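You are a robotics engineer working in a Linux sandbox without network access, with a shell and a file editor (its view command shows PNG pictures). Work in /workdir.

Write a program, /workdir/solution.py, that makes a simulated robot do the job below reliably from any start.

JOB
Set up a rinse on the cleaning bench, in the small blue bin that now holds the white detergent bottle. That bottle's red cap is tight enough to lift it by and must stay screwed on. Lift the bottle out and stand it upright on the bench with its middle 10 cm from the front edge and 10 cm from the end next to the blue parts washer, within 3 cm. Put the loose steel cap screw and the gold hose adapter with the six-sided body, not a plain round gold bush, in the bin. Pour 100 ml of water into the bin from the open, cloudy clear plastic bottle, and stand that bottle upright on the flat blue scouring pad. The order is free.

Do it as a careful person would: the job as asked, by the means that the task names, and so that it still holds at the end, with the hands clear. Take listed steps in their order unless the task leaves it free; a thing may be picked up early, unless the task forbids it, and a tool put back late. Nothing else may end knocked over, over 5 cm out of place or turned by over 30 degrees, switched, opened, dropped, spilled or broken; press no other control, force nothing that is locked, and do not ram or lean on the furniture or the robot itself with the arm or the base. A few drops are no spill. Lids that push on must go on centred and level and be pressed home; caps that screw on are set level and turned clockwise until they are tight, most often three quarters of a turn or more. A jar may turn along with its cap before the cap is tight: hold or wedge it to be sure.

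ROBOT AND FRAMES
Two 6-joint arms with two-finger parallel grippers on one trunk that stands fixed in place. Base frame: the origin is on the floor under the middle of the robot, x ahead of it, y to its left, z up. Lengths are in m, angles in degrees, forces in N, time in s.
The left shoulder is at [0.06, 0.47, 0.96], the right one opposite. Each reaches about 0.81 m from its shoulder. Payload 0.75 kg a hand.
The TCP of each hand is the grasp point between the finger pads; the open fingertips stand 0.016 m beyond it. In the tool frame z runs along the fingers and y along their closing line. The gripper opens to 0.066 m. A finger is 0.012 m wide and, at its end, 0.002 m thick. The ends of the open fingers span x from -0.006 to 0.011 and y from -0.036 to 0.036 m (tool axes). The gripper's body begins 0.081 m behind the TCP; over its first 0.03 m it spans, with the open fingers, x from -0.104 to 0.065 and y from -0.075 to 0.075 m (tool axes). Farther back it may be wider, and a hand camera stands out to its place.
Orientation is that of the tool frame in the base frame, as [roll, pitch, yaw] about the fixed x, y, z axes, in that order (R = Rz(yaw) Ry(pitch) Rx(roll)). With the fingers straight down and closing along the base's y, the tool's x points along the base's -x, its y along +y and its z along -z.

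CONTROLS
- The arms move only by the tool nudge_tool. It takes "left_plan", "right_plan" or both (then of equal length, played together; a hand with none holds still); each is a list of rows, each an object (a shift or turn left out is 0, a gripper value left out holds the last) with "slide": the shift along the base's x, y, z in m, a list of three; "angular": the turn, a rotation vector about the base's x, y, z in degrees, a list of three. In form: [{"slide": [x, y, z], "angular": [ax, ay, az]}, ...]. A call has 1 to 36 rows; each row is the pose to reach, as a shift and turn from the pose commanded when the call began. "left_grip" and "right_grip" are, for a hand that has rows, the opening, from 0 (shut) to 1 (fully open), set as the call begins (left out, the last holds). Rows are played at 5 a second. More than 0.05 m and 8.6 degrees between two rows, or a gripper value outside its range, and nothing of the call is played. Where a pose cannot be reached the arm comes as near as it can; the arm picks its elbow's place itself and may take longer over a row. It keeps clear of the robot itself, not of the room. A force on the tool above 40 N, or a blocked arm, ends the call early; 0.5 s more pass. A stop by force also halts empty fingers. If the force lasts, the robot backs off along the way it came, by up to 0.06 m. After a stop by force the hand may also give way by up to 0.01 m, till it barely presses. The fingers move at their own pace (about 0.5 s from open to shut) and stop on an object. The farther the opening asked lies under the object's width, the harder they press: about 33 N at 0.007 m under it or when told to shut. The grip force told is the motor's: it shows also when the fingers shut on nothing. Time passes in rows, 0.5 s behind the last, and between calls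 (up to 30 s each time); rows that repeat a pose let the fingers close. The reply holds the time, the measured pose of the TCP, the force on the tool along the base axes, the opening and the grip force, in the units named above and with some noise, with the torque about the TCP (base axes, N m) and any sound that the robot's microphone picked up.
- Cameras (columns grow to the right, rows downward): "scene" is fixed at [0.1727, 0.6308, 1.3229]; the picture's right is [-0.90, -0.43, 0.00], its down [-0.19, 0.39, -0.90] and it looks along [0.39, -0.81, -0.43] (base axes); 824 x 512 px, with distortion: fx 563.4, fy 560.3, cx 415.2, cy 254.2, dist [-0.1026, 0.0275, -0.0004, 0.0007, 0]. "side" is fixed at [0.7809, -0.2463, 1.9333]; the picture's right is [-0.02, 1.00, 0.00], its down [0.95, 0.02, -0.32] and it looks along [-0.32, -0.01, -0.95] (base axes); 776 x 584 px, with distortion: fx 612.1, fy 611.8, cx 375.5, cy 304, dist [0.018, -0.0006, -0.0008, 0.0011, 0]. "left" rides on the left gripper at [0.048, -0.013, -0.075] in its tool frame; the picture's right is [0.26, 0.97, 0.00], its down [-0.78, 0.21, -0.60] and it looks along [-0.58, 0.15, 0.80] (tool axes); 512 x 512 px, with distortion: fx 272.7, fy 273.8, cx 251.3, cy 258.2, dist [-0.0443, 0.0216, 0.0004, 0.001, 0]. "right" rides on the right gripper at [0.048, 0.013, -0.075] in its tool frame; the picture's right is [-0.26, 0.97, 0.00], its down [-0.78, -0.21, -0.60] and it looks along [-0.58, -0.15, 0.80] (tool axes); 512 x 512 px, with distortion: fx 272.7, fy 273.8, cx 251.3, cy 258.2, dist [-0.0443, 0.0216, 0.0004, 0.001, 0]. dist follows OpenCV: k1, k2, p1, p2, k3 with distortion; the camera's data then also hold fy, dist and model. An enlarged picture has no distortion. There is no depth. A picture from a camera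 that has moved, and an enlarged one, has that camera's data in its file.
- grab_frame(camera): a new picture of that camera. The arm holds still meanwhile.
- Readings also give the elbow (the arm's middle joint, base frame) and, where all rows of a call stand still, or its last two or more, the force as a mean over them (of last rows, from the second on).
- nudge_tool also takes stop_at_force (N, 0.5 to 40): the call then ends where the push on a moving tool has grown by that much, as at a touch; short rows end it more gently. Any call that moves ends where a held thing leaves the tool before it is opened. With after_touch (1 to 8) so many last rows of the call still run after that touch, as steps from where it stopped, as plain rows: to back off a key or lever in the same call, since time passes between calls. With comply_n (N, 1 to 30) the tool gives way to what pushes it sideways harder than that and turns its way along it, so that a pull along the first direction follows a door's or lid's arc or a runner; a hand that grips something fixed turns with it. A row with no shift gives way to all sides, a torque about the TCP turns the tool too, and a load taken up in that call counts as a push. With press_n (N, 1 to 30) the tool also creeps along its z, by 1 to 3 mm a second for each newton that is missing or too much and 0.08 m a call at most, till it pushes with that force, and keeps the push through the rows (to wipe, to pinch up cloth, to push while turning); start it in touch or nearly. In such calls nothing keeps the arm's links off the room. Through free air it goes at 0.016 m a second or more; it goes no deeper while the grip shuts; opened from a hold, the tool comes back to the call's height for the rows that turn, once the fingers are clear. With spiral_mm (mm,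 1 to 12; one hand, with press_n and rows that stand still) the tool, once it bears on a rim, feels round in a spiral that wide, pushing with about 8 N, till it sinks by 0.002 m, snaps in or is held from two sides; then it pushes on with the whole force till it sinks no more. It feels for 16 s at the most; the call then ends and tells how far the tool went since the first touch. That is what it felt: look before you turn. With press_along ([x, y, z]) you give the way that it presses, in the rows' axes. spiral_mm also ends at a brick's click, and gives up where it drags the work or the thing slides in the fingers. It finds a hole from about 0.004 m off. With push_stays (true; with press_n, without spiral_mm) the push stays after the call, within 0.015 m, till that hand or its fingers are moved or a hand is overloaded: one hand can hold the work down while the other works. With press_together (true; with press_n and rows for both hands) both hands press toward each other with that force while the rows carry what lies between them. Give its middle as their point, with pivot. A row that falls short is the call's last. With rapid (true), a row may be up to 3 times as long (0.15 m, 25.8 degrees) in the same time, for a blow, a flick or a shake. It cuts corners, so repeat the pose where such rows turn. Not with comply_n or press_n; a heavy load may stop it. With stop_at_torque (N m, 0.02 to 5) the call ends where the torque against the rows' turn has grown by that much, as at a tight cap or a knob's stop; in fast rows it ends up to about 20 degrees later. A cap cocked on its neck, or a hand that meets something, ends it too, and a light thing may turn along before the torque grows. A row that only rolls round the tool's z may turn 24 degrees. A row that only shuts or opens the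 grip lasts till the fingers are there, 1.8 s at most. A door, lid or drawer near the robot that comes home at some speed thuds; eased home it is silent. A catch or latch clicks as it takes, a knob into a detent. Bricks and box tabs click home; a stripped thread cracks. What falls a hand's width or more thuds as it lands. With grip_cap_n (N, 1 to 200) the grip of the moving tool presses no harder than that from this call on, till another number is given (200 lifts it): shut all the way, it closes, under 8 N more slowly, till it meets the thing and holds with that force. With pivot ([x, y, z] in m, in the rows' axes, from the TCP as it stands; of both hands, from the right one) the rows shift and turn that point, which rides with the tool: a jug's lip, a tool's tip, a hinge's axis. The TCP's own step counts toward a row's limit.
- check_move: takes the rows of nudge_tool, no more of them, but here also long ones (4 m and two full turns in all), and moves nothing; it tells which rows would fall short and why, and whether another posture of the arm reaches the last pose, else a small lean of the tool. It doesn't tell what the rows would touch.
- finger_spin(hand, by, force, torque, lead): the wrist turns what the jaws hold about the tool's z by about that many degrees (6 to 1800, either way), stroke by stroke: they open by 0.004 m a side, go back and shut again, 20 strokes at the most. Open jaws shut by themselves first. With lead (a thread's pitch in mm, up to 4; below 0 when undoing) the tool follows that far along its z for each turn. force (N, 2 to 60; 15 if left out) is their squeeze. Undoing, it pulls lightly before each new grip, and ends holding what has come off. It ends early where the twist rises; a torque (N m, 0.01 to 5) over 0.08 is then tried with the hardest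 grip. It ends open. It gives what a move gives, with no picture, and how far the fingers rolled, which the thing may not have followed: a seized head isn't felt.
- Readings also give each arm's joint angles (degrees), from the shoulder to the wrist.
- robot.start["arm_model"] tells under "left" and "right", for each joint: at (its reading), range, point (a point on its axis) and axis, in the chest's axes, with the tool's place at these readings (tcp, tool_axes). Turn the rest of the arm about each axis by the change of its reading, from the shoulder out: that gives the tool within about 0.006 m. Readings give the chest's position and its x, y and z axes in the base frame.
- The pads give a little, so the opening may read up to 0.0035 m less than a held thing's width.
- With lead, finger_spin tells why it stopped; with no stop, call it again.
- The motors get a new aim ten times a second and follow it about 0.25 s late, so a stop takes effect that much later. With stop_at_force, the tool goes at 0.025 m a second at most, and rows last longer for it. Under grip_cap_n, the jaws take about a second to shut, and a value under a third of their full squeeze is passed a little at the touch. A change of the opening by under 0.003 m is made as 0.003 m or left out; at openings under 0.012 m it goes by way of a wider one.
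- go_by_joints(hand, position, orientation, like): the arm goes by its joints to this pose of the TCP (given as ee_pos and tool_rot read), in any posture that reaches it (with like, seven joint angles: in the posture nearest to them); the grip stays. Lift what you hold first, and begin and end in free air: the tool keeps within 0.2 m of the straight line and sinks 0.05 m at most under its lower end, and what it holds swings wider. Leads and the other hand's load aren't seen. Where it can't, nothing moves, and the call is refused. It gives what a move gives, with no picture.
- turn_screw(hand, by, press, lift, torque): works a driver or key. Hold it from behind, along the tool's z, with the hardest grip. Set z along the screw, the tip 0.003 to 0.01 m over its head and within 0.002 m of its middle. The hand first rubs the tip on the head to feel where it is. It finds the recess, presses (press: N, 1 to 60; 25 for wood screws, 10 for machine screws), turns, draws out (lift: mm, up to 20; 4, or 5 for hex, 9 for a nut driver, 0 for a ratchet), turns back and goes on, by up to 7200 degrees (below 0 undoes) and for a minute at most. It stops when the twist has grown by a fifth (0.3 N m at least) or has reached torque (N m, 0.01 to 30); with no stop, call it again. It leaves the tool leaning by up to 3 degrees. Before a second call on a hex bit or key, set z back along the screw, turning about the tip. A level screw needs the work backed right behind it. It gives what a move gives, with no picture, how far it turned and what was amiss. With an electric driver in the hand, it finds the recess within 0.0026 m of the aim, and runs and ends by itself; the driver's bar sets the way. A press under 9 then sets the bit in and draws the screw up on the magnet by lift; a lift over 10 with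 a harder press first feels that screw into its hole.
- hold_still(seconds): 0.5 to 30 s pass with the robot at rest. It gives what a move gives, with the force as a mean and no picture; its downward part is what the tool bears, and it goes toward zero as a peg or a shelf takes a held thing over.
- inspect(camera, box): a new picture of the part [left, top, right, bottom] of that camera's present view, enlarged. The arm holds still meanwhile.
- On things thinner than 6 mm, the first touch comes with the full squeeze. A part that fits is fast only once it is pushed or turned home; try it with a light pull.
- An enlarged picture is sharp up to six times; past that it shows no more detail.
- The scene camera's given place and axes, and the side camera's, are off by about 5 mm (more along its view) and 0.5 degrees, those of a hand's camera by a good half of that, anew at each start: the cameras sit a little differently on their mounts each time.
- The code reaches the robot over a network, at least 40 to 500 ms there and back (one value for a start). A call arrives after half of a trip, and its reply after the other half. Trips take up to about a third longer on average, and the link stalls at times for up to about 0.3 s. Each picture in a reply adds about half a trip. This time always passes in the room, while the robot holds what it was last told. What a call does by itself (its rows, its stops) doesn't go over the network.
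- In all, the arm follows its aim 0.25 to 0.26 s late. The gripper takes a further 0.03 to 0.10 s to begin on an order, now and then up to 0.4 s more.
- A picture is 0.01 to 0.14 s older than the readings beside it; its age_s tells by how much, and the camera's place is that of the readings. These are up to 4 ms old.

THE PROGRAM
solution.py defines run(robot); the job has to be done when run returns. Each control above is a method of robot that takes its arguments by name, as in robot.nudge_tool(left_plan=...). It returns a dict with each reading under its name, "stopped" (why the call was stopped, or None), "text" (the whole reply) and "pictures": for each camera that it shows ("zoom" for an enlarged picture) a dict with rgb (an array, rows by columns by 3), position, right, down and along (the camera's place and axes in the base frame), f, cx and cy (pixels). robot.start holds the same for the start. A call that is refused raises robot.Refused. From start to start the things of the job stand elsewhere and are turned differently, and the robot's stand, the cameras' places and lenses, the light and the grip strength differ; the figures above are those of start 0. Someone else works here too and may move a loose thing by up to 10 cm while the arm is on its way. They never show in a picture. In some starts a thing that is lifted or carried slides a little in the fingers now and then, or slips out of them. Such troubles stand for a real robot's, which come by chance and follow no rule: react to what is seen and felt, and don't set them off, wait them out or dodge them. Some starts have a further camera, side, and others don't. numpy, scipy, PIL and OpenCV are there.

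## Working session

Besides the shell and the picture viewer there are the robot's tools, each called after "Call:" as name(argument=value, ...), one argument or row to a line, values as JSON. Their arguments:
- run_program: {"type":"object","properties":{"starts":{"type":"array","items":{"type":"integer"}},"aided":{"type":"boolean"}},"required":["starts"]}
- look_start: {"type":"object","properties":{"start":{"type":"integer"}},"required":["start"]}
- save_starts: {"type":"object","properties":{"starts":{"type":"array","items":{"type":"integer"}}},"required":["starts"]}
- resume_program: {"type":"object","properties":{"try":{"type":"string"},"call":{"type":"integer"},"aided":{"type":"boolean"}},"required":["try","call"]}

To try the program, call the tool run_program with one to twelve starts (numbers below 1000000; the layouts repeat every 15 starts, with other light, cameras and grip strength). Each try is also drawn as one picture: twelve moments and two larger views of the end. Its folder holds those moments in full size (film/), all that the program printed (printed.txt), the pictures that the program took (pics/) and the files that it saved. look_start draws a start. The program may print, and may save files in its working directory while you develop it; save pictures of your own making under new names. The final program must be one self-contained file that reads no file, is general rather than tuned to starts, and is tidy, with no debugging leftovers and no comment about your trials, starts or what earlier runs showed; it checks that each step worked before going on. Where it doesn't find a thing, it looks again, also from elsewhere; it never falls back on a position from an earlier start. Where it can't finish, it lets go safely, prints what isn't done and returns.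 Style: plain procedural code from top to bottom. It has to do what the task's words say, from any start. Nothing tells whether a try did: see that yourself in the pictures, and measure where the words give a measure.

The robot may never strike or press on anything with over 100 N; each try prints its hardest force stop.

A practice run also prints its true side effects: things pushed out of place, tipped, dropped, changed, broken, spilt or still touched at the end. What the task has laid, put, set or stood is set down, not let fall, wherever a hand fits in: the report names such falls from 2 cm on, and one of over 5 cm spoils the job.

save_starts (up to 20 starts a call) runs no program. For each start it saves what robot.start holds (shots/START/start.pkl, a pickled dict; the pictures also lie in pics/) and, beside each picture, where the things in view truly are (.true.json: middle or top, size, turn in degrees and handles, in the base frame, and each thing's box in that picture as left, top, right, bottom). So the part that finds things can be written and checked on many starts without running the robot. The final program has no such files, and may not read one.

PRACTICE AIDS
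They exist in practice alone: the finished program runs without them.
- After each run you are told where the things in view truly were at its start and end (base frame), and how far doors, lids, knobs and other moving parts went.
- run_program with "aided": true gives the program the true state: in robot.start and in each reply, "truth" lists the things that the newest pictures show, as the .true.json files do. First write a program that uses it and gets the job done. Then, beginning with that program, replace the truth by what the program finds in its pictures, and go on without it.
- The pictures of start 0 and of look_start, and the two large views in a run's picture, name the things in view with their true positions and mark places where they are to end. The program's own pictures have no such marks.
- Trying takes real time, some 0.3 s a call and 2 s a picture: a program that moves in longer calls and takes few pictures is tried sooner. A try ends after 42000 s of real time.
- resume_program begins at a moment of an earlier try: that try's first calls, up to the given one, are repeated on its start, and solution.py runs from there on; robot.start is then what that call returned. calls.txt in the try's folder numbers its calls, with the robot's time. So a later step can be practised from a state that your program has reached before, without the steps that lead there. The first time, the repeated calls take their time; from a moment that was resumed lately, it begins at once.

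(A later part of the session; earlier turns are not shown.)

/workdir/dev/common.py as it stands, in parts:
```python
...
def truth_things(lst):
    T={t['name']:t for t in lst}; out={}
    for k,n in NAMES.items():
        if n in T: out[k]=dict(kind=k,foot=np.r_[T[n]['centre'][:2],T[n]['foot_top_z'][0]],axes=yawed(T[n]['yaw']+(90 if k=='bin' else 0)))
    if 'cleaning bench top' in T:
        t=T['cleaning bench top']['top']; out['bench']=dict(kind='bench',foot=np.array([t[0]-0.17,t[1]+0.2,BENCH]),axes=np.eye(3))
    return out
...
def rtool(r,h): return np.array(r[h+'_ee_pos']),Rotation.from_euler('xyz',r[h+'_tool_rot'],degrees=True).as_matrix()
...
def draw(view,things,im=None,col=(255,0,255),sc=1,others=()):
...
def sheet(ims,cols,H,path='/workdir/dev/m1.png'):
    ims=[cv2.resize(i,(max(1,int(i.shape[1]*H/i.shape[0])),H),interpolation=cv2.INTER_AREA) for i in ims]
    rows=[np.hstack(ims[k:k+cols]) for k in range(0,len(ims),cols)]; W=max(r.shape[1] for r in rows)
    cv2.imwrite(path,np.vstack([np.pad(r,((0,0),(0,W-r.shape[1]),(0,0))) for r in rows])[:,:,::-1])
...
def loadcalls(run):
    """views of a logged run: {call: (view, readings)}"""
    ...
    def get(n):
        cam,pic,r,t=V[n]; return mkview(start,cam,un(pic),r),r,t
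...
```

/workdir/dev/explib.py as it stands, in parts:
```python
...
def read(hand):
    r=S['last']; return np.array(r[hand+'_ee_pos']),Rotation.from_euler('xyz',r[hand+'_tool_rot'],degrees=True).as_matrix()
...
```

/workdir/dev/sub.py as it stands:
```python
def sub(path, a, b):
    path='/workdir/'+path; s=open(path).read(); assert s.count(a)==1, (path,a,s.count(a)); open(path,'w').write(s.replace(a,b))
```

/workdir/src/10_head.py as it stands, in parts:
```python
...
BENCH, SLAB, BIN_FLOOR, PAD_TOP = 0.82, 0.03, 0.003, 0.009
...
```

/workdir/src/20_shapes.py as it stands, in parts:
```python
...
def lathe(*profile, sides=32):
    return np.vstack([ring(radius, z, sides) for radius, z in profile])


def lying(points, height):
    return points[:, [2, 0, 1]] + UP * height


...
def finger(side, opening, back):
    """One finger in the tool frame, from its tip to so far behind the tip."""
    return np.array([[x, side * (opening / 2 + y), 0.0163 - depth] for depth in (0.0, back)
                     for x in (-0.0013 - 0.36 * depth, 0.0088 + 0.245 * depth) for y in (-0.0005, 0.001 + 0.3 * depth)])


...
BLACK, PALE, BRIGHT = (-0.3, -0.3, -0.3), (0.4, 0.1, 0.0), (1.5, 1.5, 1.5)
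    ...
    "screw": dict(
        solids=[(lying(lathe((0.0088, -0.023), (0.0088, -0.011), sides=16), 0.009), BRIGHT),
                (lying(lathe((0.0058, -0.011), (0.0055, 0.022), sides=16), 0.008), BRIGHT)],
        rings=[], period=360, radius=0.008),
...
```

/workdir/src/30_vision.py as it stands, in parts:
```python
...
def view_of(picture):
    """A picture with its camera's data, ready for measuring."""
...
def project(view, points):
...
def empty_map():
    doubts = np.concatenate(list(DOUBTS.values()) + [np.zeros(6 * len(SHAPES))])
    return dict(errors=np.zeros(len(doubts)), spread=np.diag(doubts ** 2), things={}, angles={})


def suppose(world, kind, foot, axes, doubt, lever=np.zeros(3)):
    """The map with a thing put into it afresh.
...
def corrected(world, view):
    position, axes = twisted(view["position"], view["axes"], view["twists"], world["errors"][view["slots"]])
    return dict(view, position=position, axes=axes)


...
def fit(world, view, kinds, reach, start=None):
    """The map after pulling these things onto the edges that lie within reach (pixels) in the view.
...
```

View /workdir/dev/m1.png

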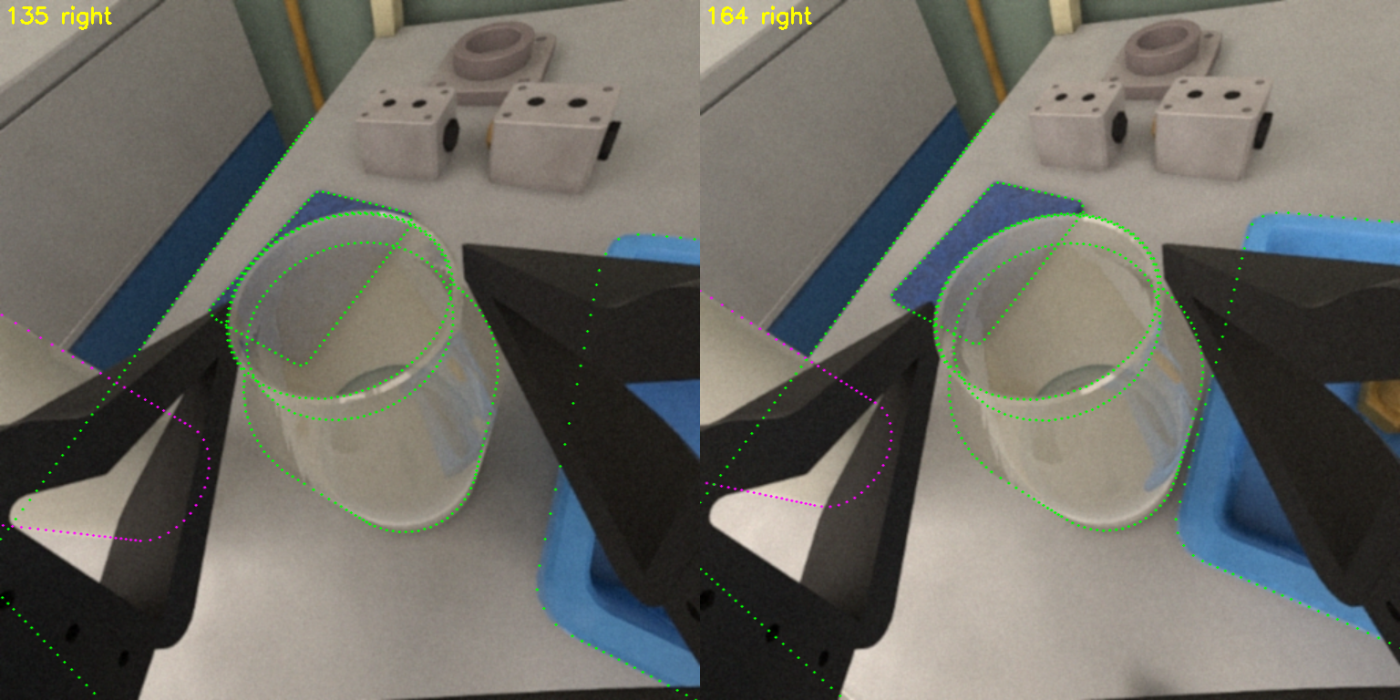

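```bash
cd /workdir; cat > dev/t_rise.py <<'E'
exec(open('/workdir/dev/common.py').read())
for d in sorted(glob.glob('/workdir/runs/'+sys.argv[1])):
    if not os.path.exists(d+'/calls.pkl'): continue
    C=pickle.load(open(d+'/calls.pkl','rb'))['calls']; last=None
    for i,(n,kw,r) in enumerate(C):
        for h in ('left','right'):
            if kw.get(h+'_grip')==0.0 and last is not None and last[h+'_width']>r[h+'_width']+0.003:
                print(d[-12:],i+1,h,'w %.4f'%r[h+'_width'],'F',r[h+'_finger_force'],'shift',(1000*(np.array(r[h+'_ee_pos'])-last[h+'_ee_pos'])).round(1))
        if 'left_ee_pos' in r and n not in('grab_frame','inspect'): last=r
E
python dev/t_rise.py '01[5-9]*'
```

```text
s/015_start3 28 right w 0.0364 F 22.6 shift [ 2.2  0.8 -0.3]
s/015_start3 62 right w 0.0536 F 20.8 shift [1.6 2.2 3.2]
s/016_start0 27 right w 0.0371 F 33.0 shift [0.8 0.3 0. ]
s/016_start0 61 right w 0.0553 F 32.4 shift [0.6 1.  0.2]
s/017_start0 27 right w 0.0369 F 33.8 shift [ 1.   0.4 -0.3]
s/017_start0 62 right w 0.0558 F 32.2 shift [2.1 1.7 1.9]
s/018_start0 27 right w 0.0361 F 33.0 shift [ 0.9 -0.2 -0.1]
s/018_start0 61 right w 0.0198 F 32.4 shift [0.5 0.9 2.4]
s/018_start0 86 right w 0.0105 F 33.3 shift [-0.3 -0.2 -0.4]
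s/018_start0 129 right w 0.0556 F 33.6 shift [-0.4 -0.4  0.1]
s/018_start0 225 left w 0.0546 F 32.8 shift [0.3 0.1 2.8]
s/019_start0 29 right w 0.0360 F 32.8 shift [0.4 0.4 0.3]
s/019_start0 59 right w 0.0261 F 32.6 shift [ 0.2 -0.5 -0.9]
s/019_start0 85 right w 0.0105 F 33.3 shift [-1.   1.2 -0.8]
s/019_start0 112 right w 0.0555 F 33.5 shift [0.9 0.3 1.7]
s/019_start0 185 right w 0.0546 F 32.3 shift [2.1 0.6 2.8]
s/019_start0 216 left w 0.0549 F 32.2 shift [ 1.  -1.4  1.1]
s/019_start3 27 right w 0.0356 F 22.6 shift [ 0.8  0.7 -0.5]
s/019_start3 59 right w 0.0260 F 22.9 shift [0.5 0.8 0.3]
s/019_start3 136 right w 0.0588 F 22.2 shift [2.  0.1 2.5]
s/019_start3 165 right w 0.0552 F 22.1 shift [1.7 1.3 2.9]
s/019_start3 239 left w 0.0544 F 22.6 shift [1.4 0.1 0.5]
```

```bash
cd /workdir; sed -n '/^7[5-9] /,/^96 /p' runs/019_start3/dev.txt | cut -c1-215 | grep -v "^.* true "
```

```text
75   r nudge 3 {'right_grip': 0.5454545454545454} t178 [ 0.3351 -0.0836  0.9436] q [ 55  20  85   0  68 -24] F [12. 15. -1.] w 0.036 0.1  
76 track right det(394,156,1|44|t0) bin(503,-111,1|-0|t0) ben(293,252,-2|-0|t0) wat(464,21,0|-0|t0) scr(351,-77,-0|80|t0) sup [17, 15, 7, 10, 22] strain -5 [0.3s]
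77   r nudge 3  t180 [ 0.3372 -0.0807  0.9215] q [ 55  20  90  -1  60 -23] F [6. 7. 4.] w 0.036 0.0  
78   r nudge 1  t180 [ 0.3368 -0.0808  0.9151] q [ 55  20  91  -1  58 -23] F [3. 3. 6.] w 0.036 0.1  
79   r nudge 1  t181 [ 0.3375 -0.0797  0.9113] q [ 55  21  91  -1  57 -23] F [2. 3. 6.] w 0.036 0.0  
80   r nudge 1  t182 [ 0.3354 -0.083   0.9064] q [ 55  22  90  -2  59 -22] F [-10. -14.  -2.] w 0.036 0.0  
80 settle True err [-4.  -2.9 -3.5] [-0.2 -0.1 -0.1] [0.0s]
81 track right bin(503,-111,1|-0|t0) pad(577,140,-0|170|t0) ben(292,253,-2|-0|t0) wat(464,21,0|-0|t0) scr(351,-77,-0|79|t0) sup [14, 5, 8, 34, 25] strain 3 [0.3s]
82   r nudge 3  t184 [ 0.3412 -0.0763  0.875 ] q [ 55  26  90  -2  56 -22] F [ -8. -11.   2.] w 0.036 0.0  
82 settle True err [-2.8  0.9  0.5] [-0.6  0.2  0.2] [0.0s]
83 track right det(394,157,1|44|t0) bin(503,-111,1|-0|t0) pad(577,139,-0|170|t0) ben(293,253,-2|-0|t0) wat(464,22,0|-0|t0) scr(351,-77,-0|79|t0) sup [11, 12, 5, 6, 11, 26] strain 2 [0.1s]
84   r nudge 3  t185 [ 0.3513 -0.0712  0.8397] q [ 54  30  90  -2  50 -22] F [ 1.  2. 15.] w 0.036 0.4  
85   r nudge 1  t186 [ 0.3512 -0.0716  0.8398] q [ 54  30  92  -2  48 -22] F [ 6.  8. 15.] w 0.036 0.0  
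86   r nudge 1  t187 [ 0.3509 -0.0719  0.8402] q [ 54  29  92  -2  47 -22] F [ 5. 10. 18.] w 0.0356 0.0  
87   r nudge 1  t188 [ 0.3507 -0.0722  0.84  ] q [ 54  29  92  -2  48 -21] F [-4. -4. 14.] w 0.0352 0.2  
88   r nudge 1  t188 [ 0.3508 -0.0722  0.84  ] q [ 54  29  92  -2  47 -21] F [10. 15. 24.] w 0.0352 0.0  
89   r nudge 1  t189 [ 0.3504 -0.0719  0.8399] q [ 55  29  92  -2  48 -21] F [-2. -2. 18.] w 0.0348 0.0  
90   r nudge 1  t190 [ 0.3506 -0.0718  0.8398] q [ 55  30  92  -2  48 -21] F [10. 15. 29.] w 0.0348 0.1  
91   r nudge 1  t191 [ 0.3504 -0.0723  0.8402] q [ 55  29  92  -2  48 -21] F [-6. -6. -2.] w 0.036 0.1 stopped in row 1 (right hand): the force on the tool passed its limit at 40 N (the readings are from after the s
91 settle False err [1.3 2.4 5.5] [ 1.4 -1.1 -0.2] [0.0s]
91 TROUBLE the fingers do not get to the screw
92   r nudge 6  t193 [ 0.3381 -0.0821  0.9234] q [ 55  21  88  -2  62 -21] F [-0. -1. -9.] w 0.036 0.1  stops so far: 1, the hardest at 40 N
92 route right room 0.046 via [[0.31, -0.18, 1.01], [0.3, -0.27, 1.09], [0.3, -0.36, 1.17]] [0.6s]
93   r nudge 13  t196 [ 0.3104 -0.3426  1.1659] q [ 26 -24  95   2  90   0] F [ 1.  2. -8.] w 0.036 0.1  stops so far: 1, the hardest at 40 N
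94   r nudge 3 {'right_grip': 1.0} t198 [ 0.3109 -0.3432  1.1667] q [ 26 -24  95   2  90   0] F [ 3. -0. -6.] w 0.066 0.0  stops so far: 1, the hardest at 40 N
94 attempt STEP ENDS the fingers do not get to the screw [2.1s]
94 best_grasp right screw at [ 0.35 -0.08  0.82] room 0.032 z [ 0.14  0.1  -0.98] x [-0.19 -0.97 -0.12] [0.1s]
94 best_grasp right screw at [ 0.35 -0.08  0.82] room 0.032 z [ 0.14  0.1  -0.98] x [-0.19 -0.97 -0.12] [0.1s]
94 route right room 0.043 via [[0.31, -0.26, 1.1], [0.31, -0.18, 1.03], [0.34, -0.08, 0.96]] [0.6s]
95   r nudge 12  t202 [ 0.3336 -0.0828  0.9594] q [ 55  18  85  -1  67 -22] F [ -9. -15.  -2.] w 0.066 0.0  stops so far: 1, the hardest at 40 N
96   r nudge 3 {'right_grip': 0.5454545454545454} t203 [ 0.3345 -0.0813  0.9588] q [ 55  18  85  -1  67 -22] F [ -8. -13.  -3.] w 0.036 0.0  stops so far: 1, the hardest at 40 N
```

```bash
cd /workdir; cat dev/common.py; cat > dev/t_fing.py <<'E'
exec(open('/workdir/dev/common.py').read())
D=pickle.load(open(glob.glob(f'/workdir/runs/{sys.argv[1]}*')[0]+'/calls.pkl','rb')); ims=[]
for n in map(int,sys.argv[2:]):
    name,kw,r=D['calls'][n-1]; pic=dict(list(r['pictures'].values())[0]); pic['rgb']=cv2.imdecode(pic['rgb'][1],1); h=kw['camera']
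    rr=[c[2] for c in D['calls'][:n] if c[0] not in('grab_frame','inspect')][-1]
    v=view_of(pic); p,R=rtool(rr,h); im=cv2.resize(pic['rgb'],None,fx=3,fy=3,interpolation=cv2.INTER_CUBIC); im=(255*(im/255.)**0.6).astype(np.uint8)
    print('cam in tool',((v['position']-p)@R*1000).round(1),'w',rr[h+'_width'])
    for side in(1,-1):
        for q in project(v,finger(side,rr[h+'_width'],0.03)@R.T+p): cv2.circle(im,tuple(((q+0.5)*3).astype(int)),3,(255,0,0),-1)
    _,c,things,conf,miss=[m for m in D['marks'] if m[0]==n][-1]; print('map cam - read cam',((c['position']-v['position'])*1000).round(1), np.degrees(Rotation.from_matrix(c['axes']@v['axes'].T).as_rotvec()).round(1)); v=dict(v,**c)
    draw(v,[things[k] for k in conf],im,(0,255,0),3)
    ims.append(im[300:1300,250:1250].copy())
sheet(ims,2,800)
E
python dev/t_fing.py 019_start3 83 58
```

```text
import os
os.environ['OMP_NUM_THREADS']=os.environ['OPENBLAS_NUM_THREADS']='1'
import glob,pickle,json,sys,time
src=''.join(open(f).read() for f in sorted(glob.glob('/workdir/src/[0-9]*.py')))
exec(compile(src,'sol','exec'))
np.set_printoptions(precision=4,suppress=True,linewidth=170)
NAMES={'detergent':'detergent bottle','water bottle':'catch bottle','bin':'parts bin','pad':'scouring pad','adapter':'hose adapter','screw':'kit screw'}
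def truth_things(lst):
    T={t['name']:t for t in lst}; out={}
    for k,n in NAMES.items():
        if n in T: out[k]=dict(kind=k,foot=np.r_[T[n]['centre'][:2],T[n]['foot_top_z'][0]],axes=yawed(T[n]['yaw']+(90 if k=='bin' else 0)))
    if 'cleaning bench top' in T:
        t=T['cleaning bench top']['top']; out['bench']=dict(kind='bench',foot=np.array([t[0]-0.17,t[1]+0.2,BENCH]),axes=np.eye(3))
    return out
def shot(i):
    s=pickle.load(open(f'/workdir/shots/{i}/start.pkl','rb')); lst=[]
    for f in glob.glob(f'/workdir/shots/{i}/pics/*.true.json'): lst+=json.load(open(f))['things']
    return s,truth_things(lst)
def loadrun(run):
    D=pickle.load(open(f'/workdir/runs/{run}/log.pkl','rb')); L=D['log']
    lst=list(D['start'].get('truth',[]))
    for e in L: lst+=e['truth'] or []
    return D['start'],L,truth_things(lst),{t['name']:t for t in lst}
def rtool(r,h): return np.array(r[h+'_ee_pos']),Rotation.from_euler('xyz',r[h+'_tool_rot'],degrees=True).as_matrix()
def mkview(start,cam,pic,r):
    if cam=='scene': return fixed_view(pic)
    return hand_view(pic,cam,rtool(r,cam),joint_twists(start['arm_model'][cam],r[cam+'_joint angles']),r[cam+'_joint angles'],r[cam+'_width'])
def rv(R): return Rotation.from_matrix(R).as_rotvec(degrees=True)
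def draw(view,things,im=None,col=(255,0,255),sc=1,others=()):
    if im is None: im=cv2.resize(view['rgb'],None,fx=sc,fy=sc,interpolation=cv2.INTER_CUBIC)
    for t in things:
        p,n,_=outline(view,t,7/sc)
        if not len(p): continue
        px=project(view,p[:,2]); ok=visible(furnished(view,[o for o in things if o is not t]),t,px[None])[0] if 'free' in view and t['kind']!='fingers' else np.ones(len(px),bool)
        for a in (px[ok]+.5)*sc-.5:
            if abs(a).max()<4000: cv2.circle(im,(int(a[0]*16),int(a[1]*16)),14,col,-1,cv2.LINE_AA,4)
    return im
def sheet(ims,cols,H,path='/workdir/dev/m1.png'):
    ims=[cv2.resize(i,(max(1,int(i.shape[1]*H/i.shape[0])),H),interpolation=cv2.INTER_AREA) for i in ims]
    rows=[np.hstack(ims[k:k+cols]) for k in range(0,len(ims),cols)]; W=max(r.shape[1] for r in rows)
    cv2.imwrite(path,np.vstack([np.pad(r,((0,0),(0,W-r.shape[1]),(0,0))) for r in rows])[:,:,::-1])
def dyaw(a,b):
    p=SHAPES[a['kind']]['period']
    return 0 if not p else (heading(a['axes'])-heading(b['axes'])+p/2)%p-p/2
RUNS=['006_start3','007_start18','007_start1','007_start7','007_start11','007_start41']
def loadcalls(run):
    """views of a logged run: {call: (view, readings)}"""
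    D=pickle.load(open(glob.glob(f'/workdir/runs/{run}*')[0]+'/calls.pkl','rb'))
    un=lambda p: dict(p,rgb=cv2.imdecode(p['rgb'][1],1))
    start=dict(D['start'],pictures={k:un(p) for k,p in D['start']['pictures'].items()}); r=start; V={}
    for n,(name,kw,rep) in enumerate(D['calls'],1):
        if name in('grab_frame','inspect'): V[n]=(kw['camera'],list(rep['pictures'].values())[0],r,rep.get('truth'))
        else: r=rep
    def get(n):
        cam,pic,r,t=V[n]; return mkview(start,cam,un(pic),r),r,t
    return D,start,V,get
cam in tool [ 48.7  12.6 -72.9] w 0.036
map cam - read cam [ 0.1 -1.4  7.1] [-1.3 -2.1  0.7]
cam in tool [ 48.8  12.8 -73.5] w 0.0456
map cam - read cam [-2.9 -0.9  1.7] [-0.6 -1.6  1. ]
```

View /workdir/dev/m1.png

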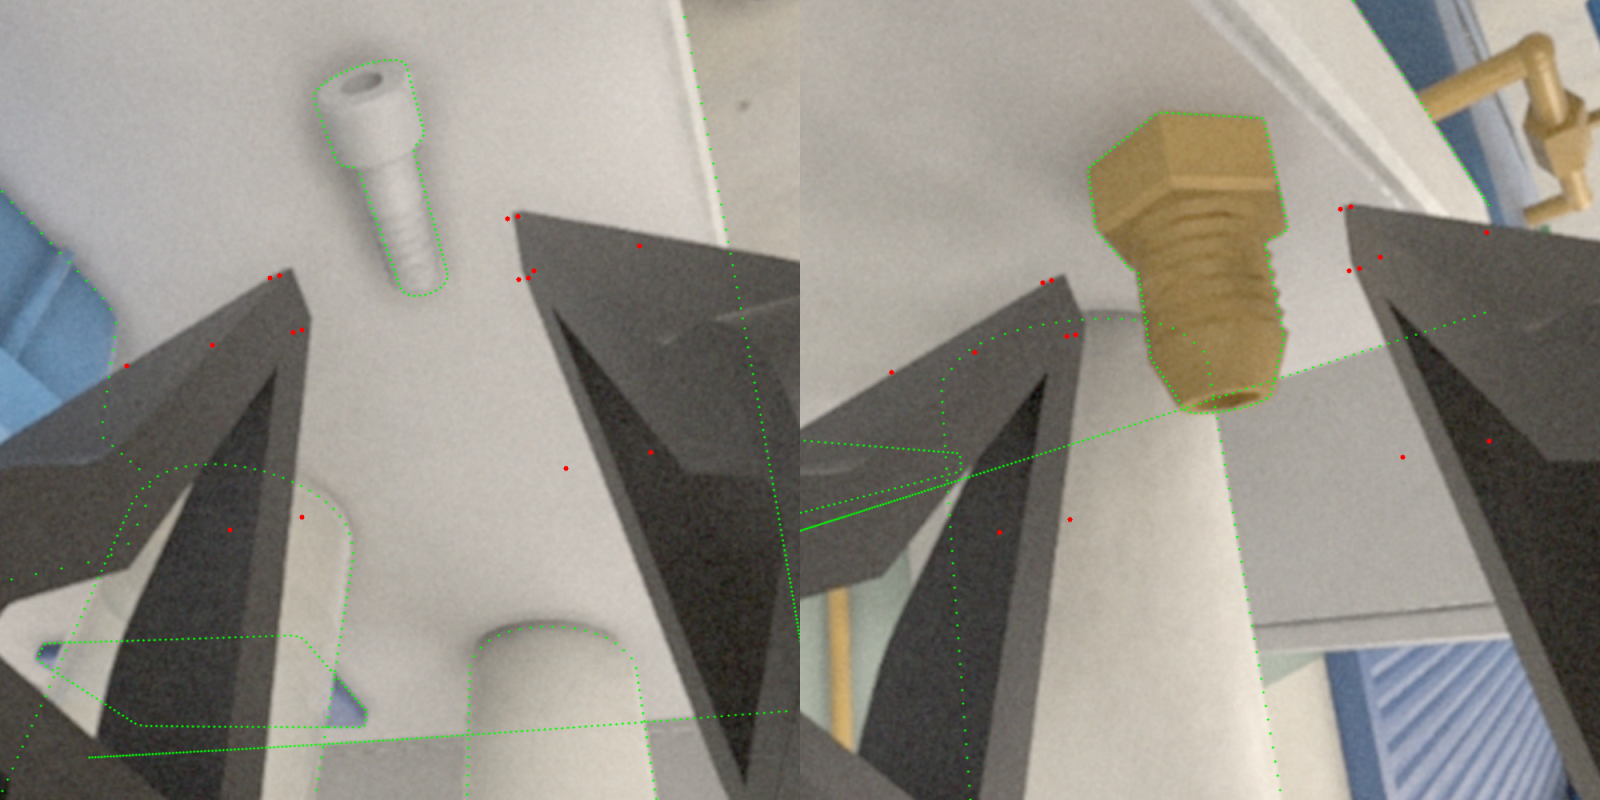

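```bash
cd /workdir; cat > dev/t_touch.py <<'E'
exec(open('/workdir/dev/common.py').read())
run=sys.argv[1]; D,start,V,get=loadcalls(run); h='right'
n=int(sys.argv[2]); m=int(sys.argv[3])
v,r,t=get(n); T=truth_things(list(start['truth'])+t)
_,c,things,conf,miss=[k for k in D['marks'] if k[0]==n][-1]
print([ (x['name'],x.get('size'),x.get('foot_top_z')) for x in t if x['name'] in('kit screw','hose adapter')])
p,R=rtool(r,h); p2,R2=rtool(D['calls'][m-1][2],h); w=D['calls'][m-1][2][h+'_width']
tips=np.vstack([finger(s,w,0.0) for s in(1,-1)])@R2.T+p2
print('read tips z',(tips[:,2].min()-BENCH)*1000, 'y_z',R2[2,1],'x_z',R2[2,0])
Q=c['axes']@v['axes'].T; print('map tips z',(((tips-v['position'])@Q.T+c['position'])[:,2].min()-BENCH)*1000)
for kinds in [[k] for k in conf]+[[k for k in conf if k not in('screw','adapter')],conf]:
    w0=empty_map()
    for k in things: w0=suppose(w0,k,T[k]['foot'] if k in T else things[k]['foot'],T[k]['axes'] if k in T and k!='screw' else things[k]['axes'],[0.0003,0.0003,0.1,2])
    vv=dict(v,position=c['position'],axes=c['axes']); o=fit(w0,vv,kinds,8); cc=corrected(o,vv); Q=cc['axes']@v['axes'].T
    print(kinds,'tips z %.1f'%((((tips-v['position'])@Q.T+cc['position'])[:,2].min()-BENCH)*1000),((cc['position']-v['position'])*1000).round(1),[int(o['things'][k]['support']) for k in kinds])
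E
python dev/t_touch.py 019_start3 83 84; grep -E "^(8[0-9]|5[5-9]) " runs/019_start0/dev.txt | cut -c1-150 | grep -v true
```

```text
[('hose adapter', [0.031, 0.027, 0.038], [0.823, 0.861]), ('kit screw', [0.046, 0.017, 0.018], [0.82, 0.838])]
read tips z 0.7427515506734927 y_z -0.08450059882662389 x_z -0.14608302856241162
map tips z 7.462890811634093
['detergent'] tips z 5.0 [-0.2  2.5  4.2] [15]
['bin'] tips z 7.2 [-1.6 -0.2  6.7] [12]
['pad'] tips z 6.9 [-1.2 -0.8  6.6] [5]
['bench'] tips z 7.9 [-1.1 -0.6  7.5] [5]
['water bottle'] tips z 11.8 [-5.4 -1.9 11.5] [14]
['screw'] tips z 15.0 [-1.7 -3.  14.9] [37]
['detergent', 'bin', 'pad', 'bench', 'water bottle'] tips z 7.3 [-0.1 -1.1  6.9] [14, 12, 5, 5, 13]
['detergent', 'bin', 'pad', 'bench', 'water bottle', 'screw'] tips z 9.4 [ 0.7 -1.7  9.3] [10, 11, 5, 5, 13, 30]
55   r nudge 3  t134 [ 0.4075 -0.1455  0.8871] q [  48   27   86  -13   65 -111] F [1. 2. 6.] w 0.0459 0.1  
55 settle True err [-0.5  0.1  0.7] [ 0.3 -0.2 -0.5] [0.0s]
56 track right bin(555,-149,1|0|t0) ada(418,-140,-0|33|t0) ben(342,202,-1|1|t0) sup [19, 38, 5] strain -7 MISSED ['screw'] [1.0s]
57   r nudge 3  t137 [ 0.4124 -0.1467  0.8475] q [  48   31   88  -14   60 -110] F [2. 3. 6.] w 0.0459 0.2  
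57 settle True err [-0.1  0.1  0.4] [-0.1 -0.5 -0.2] [0.0s]
58 track right bin(555,-149,1|0|t0) ada(418,-140,-0|34|t0) sup [10, 35] strain 3 MISSED ['screw'] [1.1s]
58 settle True err [-0.2 -0.  -1.1] [-0.2 -0.6 -0.1] [0.0s]
59   r nudge 3 {'right_grip': 0.0} t139 [ 0.4126 -0.1472  0.8466] q [  48   31   88  -14   59 -110] F [-1.  1.  7.] w 0.0261 32.6  
80 track right det(440,103,-0|45|t0) bin(555,-149,1|1|t0) ben(341,204,-1|1|t0) scr(367,-108,-0|-82|t0) sup [15, 20, 17, 20] strain 1 [0.1s]
81   r nudge 3  t187 [ 0.3632 -0.1199  0.8778] q [ 49  23  95   1  55 -54] F [1. 3. 6.] w 0.036 0.1  
81 settle True err [1.8 0.6 2.2] [ 0.3 -0.3 -0. ] [0.0s]
82 track right det(440,103,-0|45|t0) bin(555,-149,1|0|t0) ben(341,204,-1|1|t0) scr(367,-108,-0|-82|t0) sup [12, 18, 15, 18] strain -7 [0.3s]
83   r nudge 3  t189 [ 0.3636 -0.1154  0.837 ] q [ 49  27  96   1  50 -54] F [ 1. -0. 10.] w 0.0361 0.1  
83 settle True err [ 1.1 -0.5  1.3] [-0.3 -0.1 -0.2] [0.0s]
84 track right det(440,103,-0|45|t0) ben(341,204,-1|1|t0) sup [11, 15] strain 0 MISSED ['screw'] [0.4s]
84 settle True err [ 0.9 -0.5  1.1] [-0.4 -0.1 -0.1] [0.0s]
85   r nudge 3 {'right_grip': 0.0} t191 [ 0.3626 -0.1142  0.8362] q [ 49  28  96   2  50 -54] F [-6. -6.  6.] w 0.0105 33.3  
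86   r nudge 3 {'right_grip': 0.0} t192 [ 0.3627 -0.1142  0.8362] q [ 49  28  96   2  50 -54] F [-5. -6.  5.] w 0.0105 33.0  
87   r nudge 6  t194 [ 0.3544 -0.1258  0.8769] q [ 49  23  94   2  58 -54] F [ 0.  2. -9.] w 0.0105 33.0  
88   r nudge 2  t195 [ 0.3549 -0.1273  0.8993] q [ 49  21  93   2  62 -54] F [ 1.  0. -9.] w 0.0105 33.2  
89 track right bin(555,-149,1|0|t0) scr(354,-119,62|-81|t3) sup [18, 5] strain -7 [3.7s]
89 best_drop [ 0.522 -0.148  0.855] room 0.011 z [ 0.15  0.09 -0.98] x [0.99 0.04 0.15] [1.9s]
89 route right room 0.017 via [[0.35, -0.13, 0.92], [0.35, -0.13, 0.94], [0.35, -0.14, 0.95], [0.4, -0.15, 0.95], [0.45, -0.15, 0.95], [0.51, -0.16, 0
```

```bash
cd /workdir; python - <<'E'
import sys; sys.path.insert(0,'dev')
from sub import sub
sub('src/20_shapes.py','''        solids=[(lying(lathe((0.0088, -0.023), (0.0088, -0.011), sides=16), 0.009), BRIGHT),
                (lying(lathe((0.0058, -0.011), (0.0055, 0.022), sides=16), 0.008), BRIGHT)],''','''        solids=[(lying(lathe((0.0085, -0.0228), (0.0085, -0.0112), sides=16), 0.009), BRIGHT),
                (lying(lathe((0.0054, -0.0112), (0.0051, 0.0216), sides=16), 0.008), BRIGHT)],''')
E
python dev/t_touch.py 019_start3 83 84 | tail -3;  python dev/t_touch.py 019_start0 82 83 | tail -7; python dev/t_touch.py 019_start0 80 83 | tail -3; grep -E "^(9[7-9]|10[0-9]) " runs/019_start3/dev.txt | cut -c1-120;  grep -E "^(7[6-9]|8[0-6]) " runs/018_start0/dev.txt | cut -c1-120
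```

```text
['screw'] tips z 10.5 [-0.7 -2.  10.2] [40]
['detergent', 'bin', 'pad', 'bench', 'water bottle'] tips z 7.3 [-0.1 -1.1  6.9] [14, 12, 5, 5, 13]
['detergent', 'bin', 'pad', 'bench', 'water bottle', 'screw'] tips z 9.0 [ 1.2 -1.7  8.7] [10, 12, 5, 5, 13, 38]
map tips z 4.275311805456705
['detergent'] tips z 3.1 [-0.1  3.5  1.7] [12]
['bin'] tips z 3.4 [-2.4  1.3  2.3] [18]
['bench'] tips z 3.8 [-0.4  3.6  2.1] [9]
['screw'] tips z 7.0 [0.8 0.8 6.1] [11]
['detergent', 'bin', 'bench'] tips z 4.4 [-4.1 -0.8  2.5] [12, 19, 9]
['detergent', 'bin', 'bench', 'screw'] tips z 4.7 [1.2 1.3 3. ] [13, 4, 8, 11]
['screw'] tips z 8.0 [-0.4  0.7  6.6] [12]
['detergent', 'bin', 'bench'] tips z 4.5 [-5.7 -0.6  2.3] [16, 20, 17]
['detergent', 'bin', 'bench', 'screw'] tips z 3.7 [-4.8 -1.3  1.2] [16, 20, 18, 23]
97 track right det(394,157,1|44|t0) bin(502,-111,1|-0|t0) pad(577,139,-0|170|t0) ben(293,252,-2|-0|t0) wat(464,21,0|-0|t
98   r nudge 4  t205 [ 0.3392 -0.0779  0.9141] q [ 55  22  89  -1  60 -23] F [1. 2. 6.] w 0.036 0.0  stops so far: 1, th
98 settle True err [-0.3  1.7  4.2] [ 0.8 -0.3  0.7] [0.0s]
99 track right det(394,157,1|44|t0) bin(502,-111,1|-0|t0) pad(577,139,-0|170|t0) ben(293,252,-2|-0|t0) wat(464,21,0|-0|t
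100   r nudge 3  t206 [ 0.3439 -0.0769  0.876 ] q [ 55  26  90  -2  55 -22] F [1. 4. 6.] w 0.036 0.2  stops so far: 1, t
100 settle True err [0.3 0.2 0.5] [-0.2 -0.   0.5] [0.0s]
101 track right bin(502,-111,1|-0|t0) pad(577,139,-0|170|t0) ben(293,252,-2|-0|t0) wat(464,21,0|-0|t0) scr(351,-77,-1|79
102   r nudge 3  t208 [ 0.3495 -0.0744  0.8397] q [ 54  30  91  -2  50 -22] F [-4. -4. 15.] w 0.0364 0.5  stops so far: 
103   r nudge 1  t208 [ 0.3495 -0.0744  0.8396] q [ 54  30  91  -2  50 -22] F [ 0.  2. 22.] w 0.0364 0.7  stops so far: 
104   r nudge 1  t209 [ 0.3497 -0.0745  0.8396] q [ 54  30  92  -2  49 -22] F [-2. -2. 27.] w 0.0364 0.8  stops so far: 
105   r nudge 1  t210 [ 0.3499 -0.0745  0.8395] q [ 54  30  92  -2  49 -22] F [-4. -4. 32.] w 0.0368 1.8  stops so far: 
106   r nudge 1  t211 [ 0.35   -0.0744  0.8395] q [ 54  30  92  -2  49 -22] F [ -8. -12.  38.] w 0.0368 2.3  stops so fa
107   r nudge 1  t212 [ 0.3492 -0.0746  0.8398] q [ 54  30  92  -2  49 -22] F [-6. -7. -0.] w 0.036 0.3 stopped in row 1
107 settle False err [ 0.4 -0.1  4.3] [ 0.6 -0.1  0.4] [0.0s]
107 TROUBLE the fingers do not get to the screw
108   r nudge 6  t213 [ 0.3402 -0.0847  0.9245] q [ 55  21  87  -2  63 -22] F [ 1.  0. -8.] w 0.036 0.1  stops so far: 2
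108 route right room 0.045 via [[0.31, -0.18, 1.01], [0.3, -0.27, 1.09], [0.3, -0.36, 1.17]] [0.6s]
109   r nudge 13  t217 [ 0.311  -0.3437  1.1656] q [ 26 -24  96   2  89   0] F [ 2.  2. -8.] w 0.036 0.1  stops so far: 
76   r nudge 3 {'right_grip': 0.5454545454545454} t181 [ 0.3671 -0.1157  0.9424] q [ 50  26  75  -3  82 -45] F [10. 12. 
77 track right det(446,103,1|42|t0) bin(554,-148,1|1|t0) ben(340,204,-1|1|t0) scr(366,-108,-0|-82|t0) sup [12, 20, 16, 1
78   r nudge 3  t183 [ 0.3655 -0.1163  0.9193] q [ 50  26  80  -3  76 -45] F [ 7. 10.  2.] w 0.0367 0.1  
79   r nudge 1  t184 [ 0.3658 -0.1158  0.9147] q [ 50  26  81  -3  74 -45] F [5. 6. 4.] w 0.0367 0.0  
79 settle True err [-0.4 -0.8  4.2] [ 0.7 -0.7  0.1] [0.0s]
80 track right det(446,103,0|42|t0) bin(554,-148,1|1|t0) ben(340,204,-1|1|t0) wat(513,-18,-0|-0|t0) scr(366,-108,-0|-81|
81   r nudge 3  t185 [ 0.3659 -0.1153  0.8815] q [ 50  28  84  -3  69 -45] F [1. 1. 6.] w 0.0367 0.1  
82   r nudge 1  t186 [ 0.3655 -0.1154  0.8762] q [ 50  29  84  -3  68 -45] F [1. 2. 6.] w 0.0367 0.0  
82 settle True err [-0.5 -0.4 -0. ] [ 0.5 -0.6 -0.5] [0.0s]
83 track right det(446,103,0|42|t0) bin(554,-148,1|1|t0) ben(340,204,-1|1|t0) scr(366,-108,-0|-81|t0) sup [11, 13, 15, 2
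84   r nudge 3  t188 [ 0.3651 -0.1154  0.8361] q [ 50  33  86  -3  63 -45] F [1. 3. 5.] w 0.0367 0.0  
84 settle True err [-0.5 -0.5 -0. ] [ 0.  -0.  -0.1] [0.0s]
85 track right ben(340,204,-1|1|t0) sup [15] strain 0 MISSED ['screw'] [0.4s]
85 settle True err [-0.7 -0.5 -0.3] [-0.  -0.  -0.1] [0.0s]
86   r nudge 3 {'right_grip': 0.0} t190 [ 0.3648 -0.1156  0.8357] q [ 50  33  86  -3  63 -45] F [ 0. -1.  7.] w 0.0105 3
```

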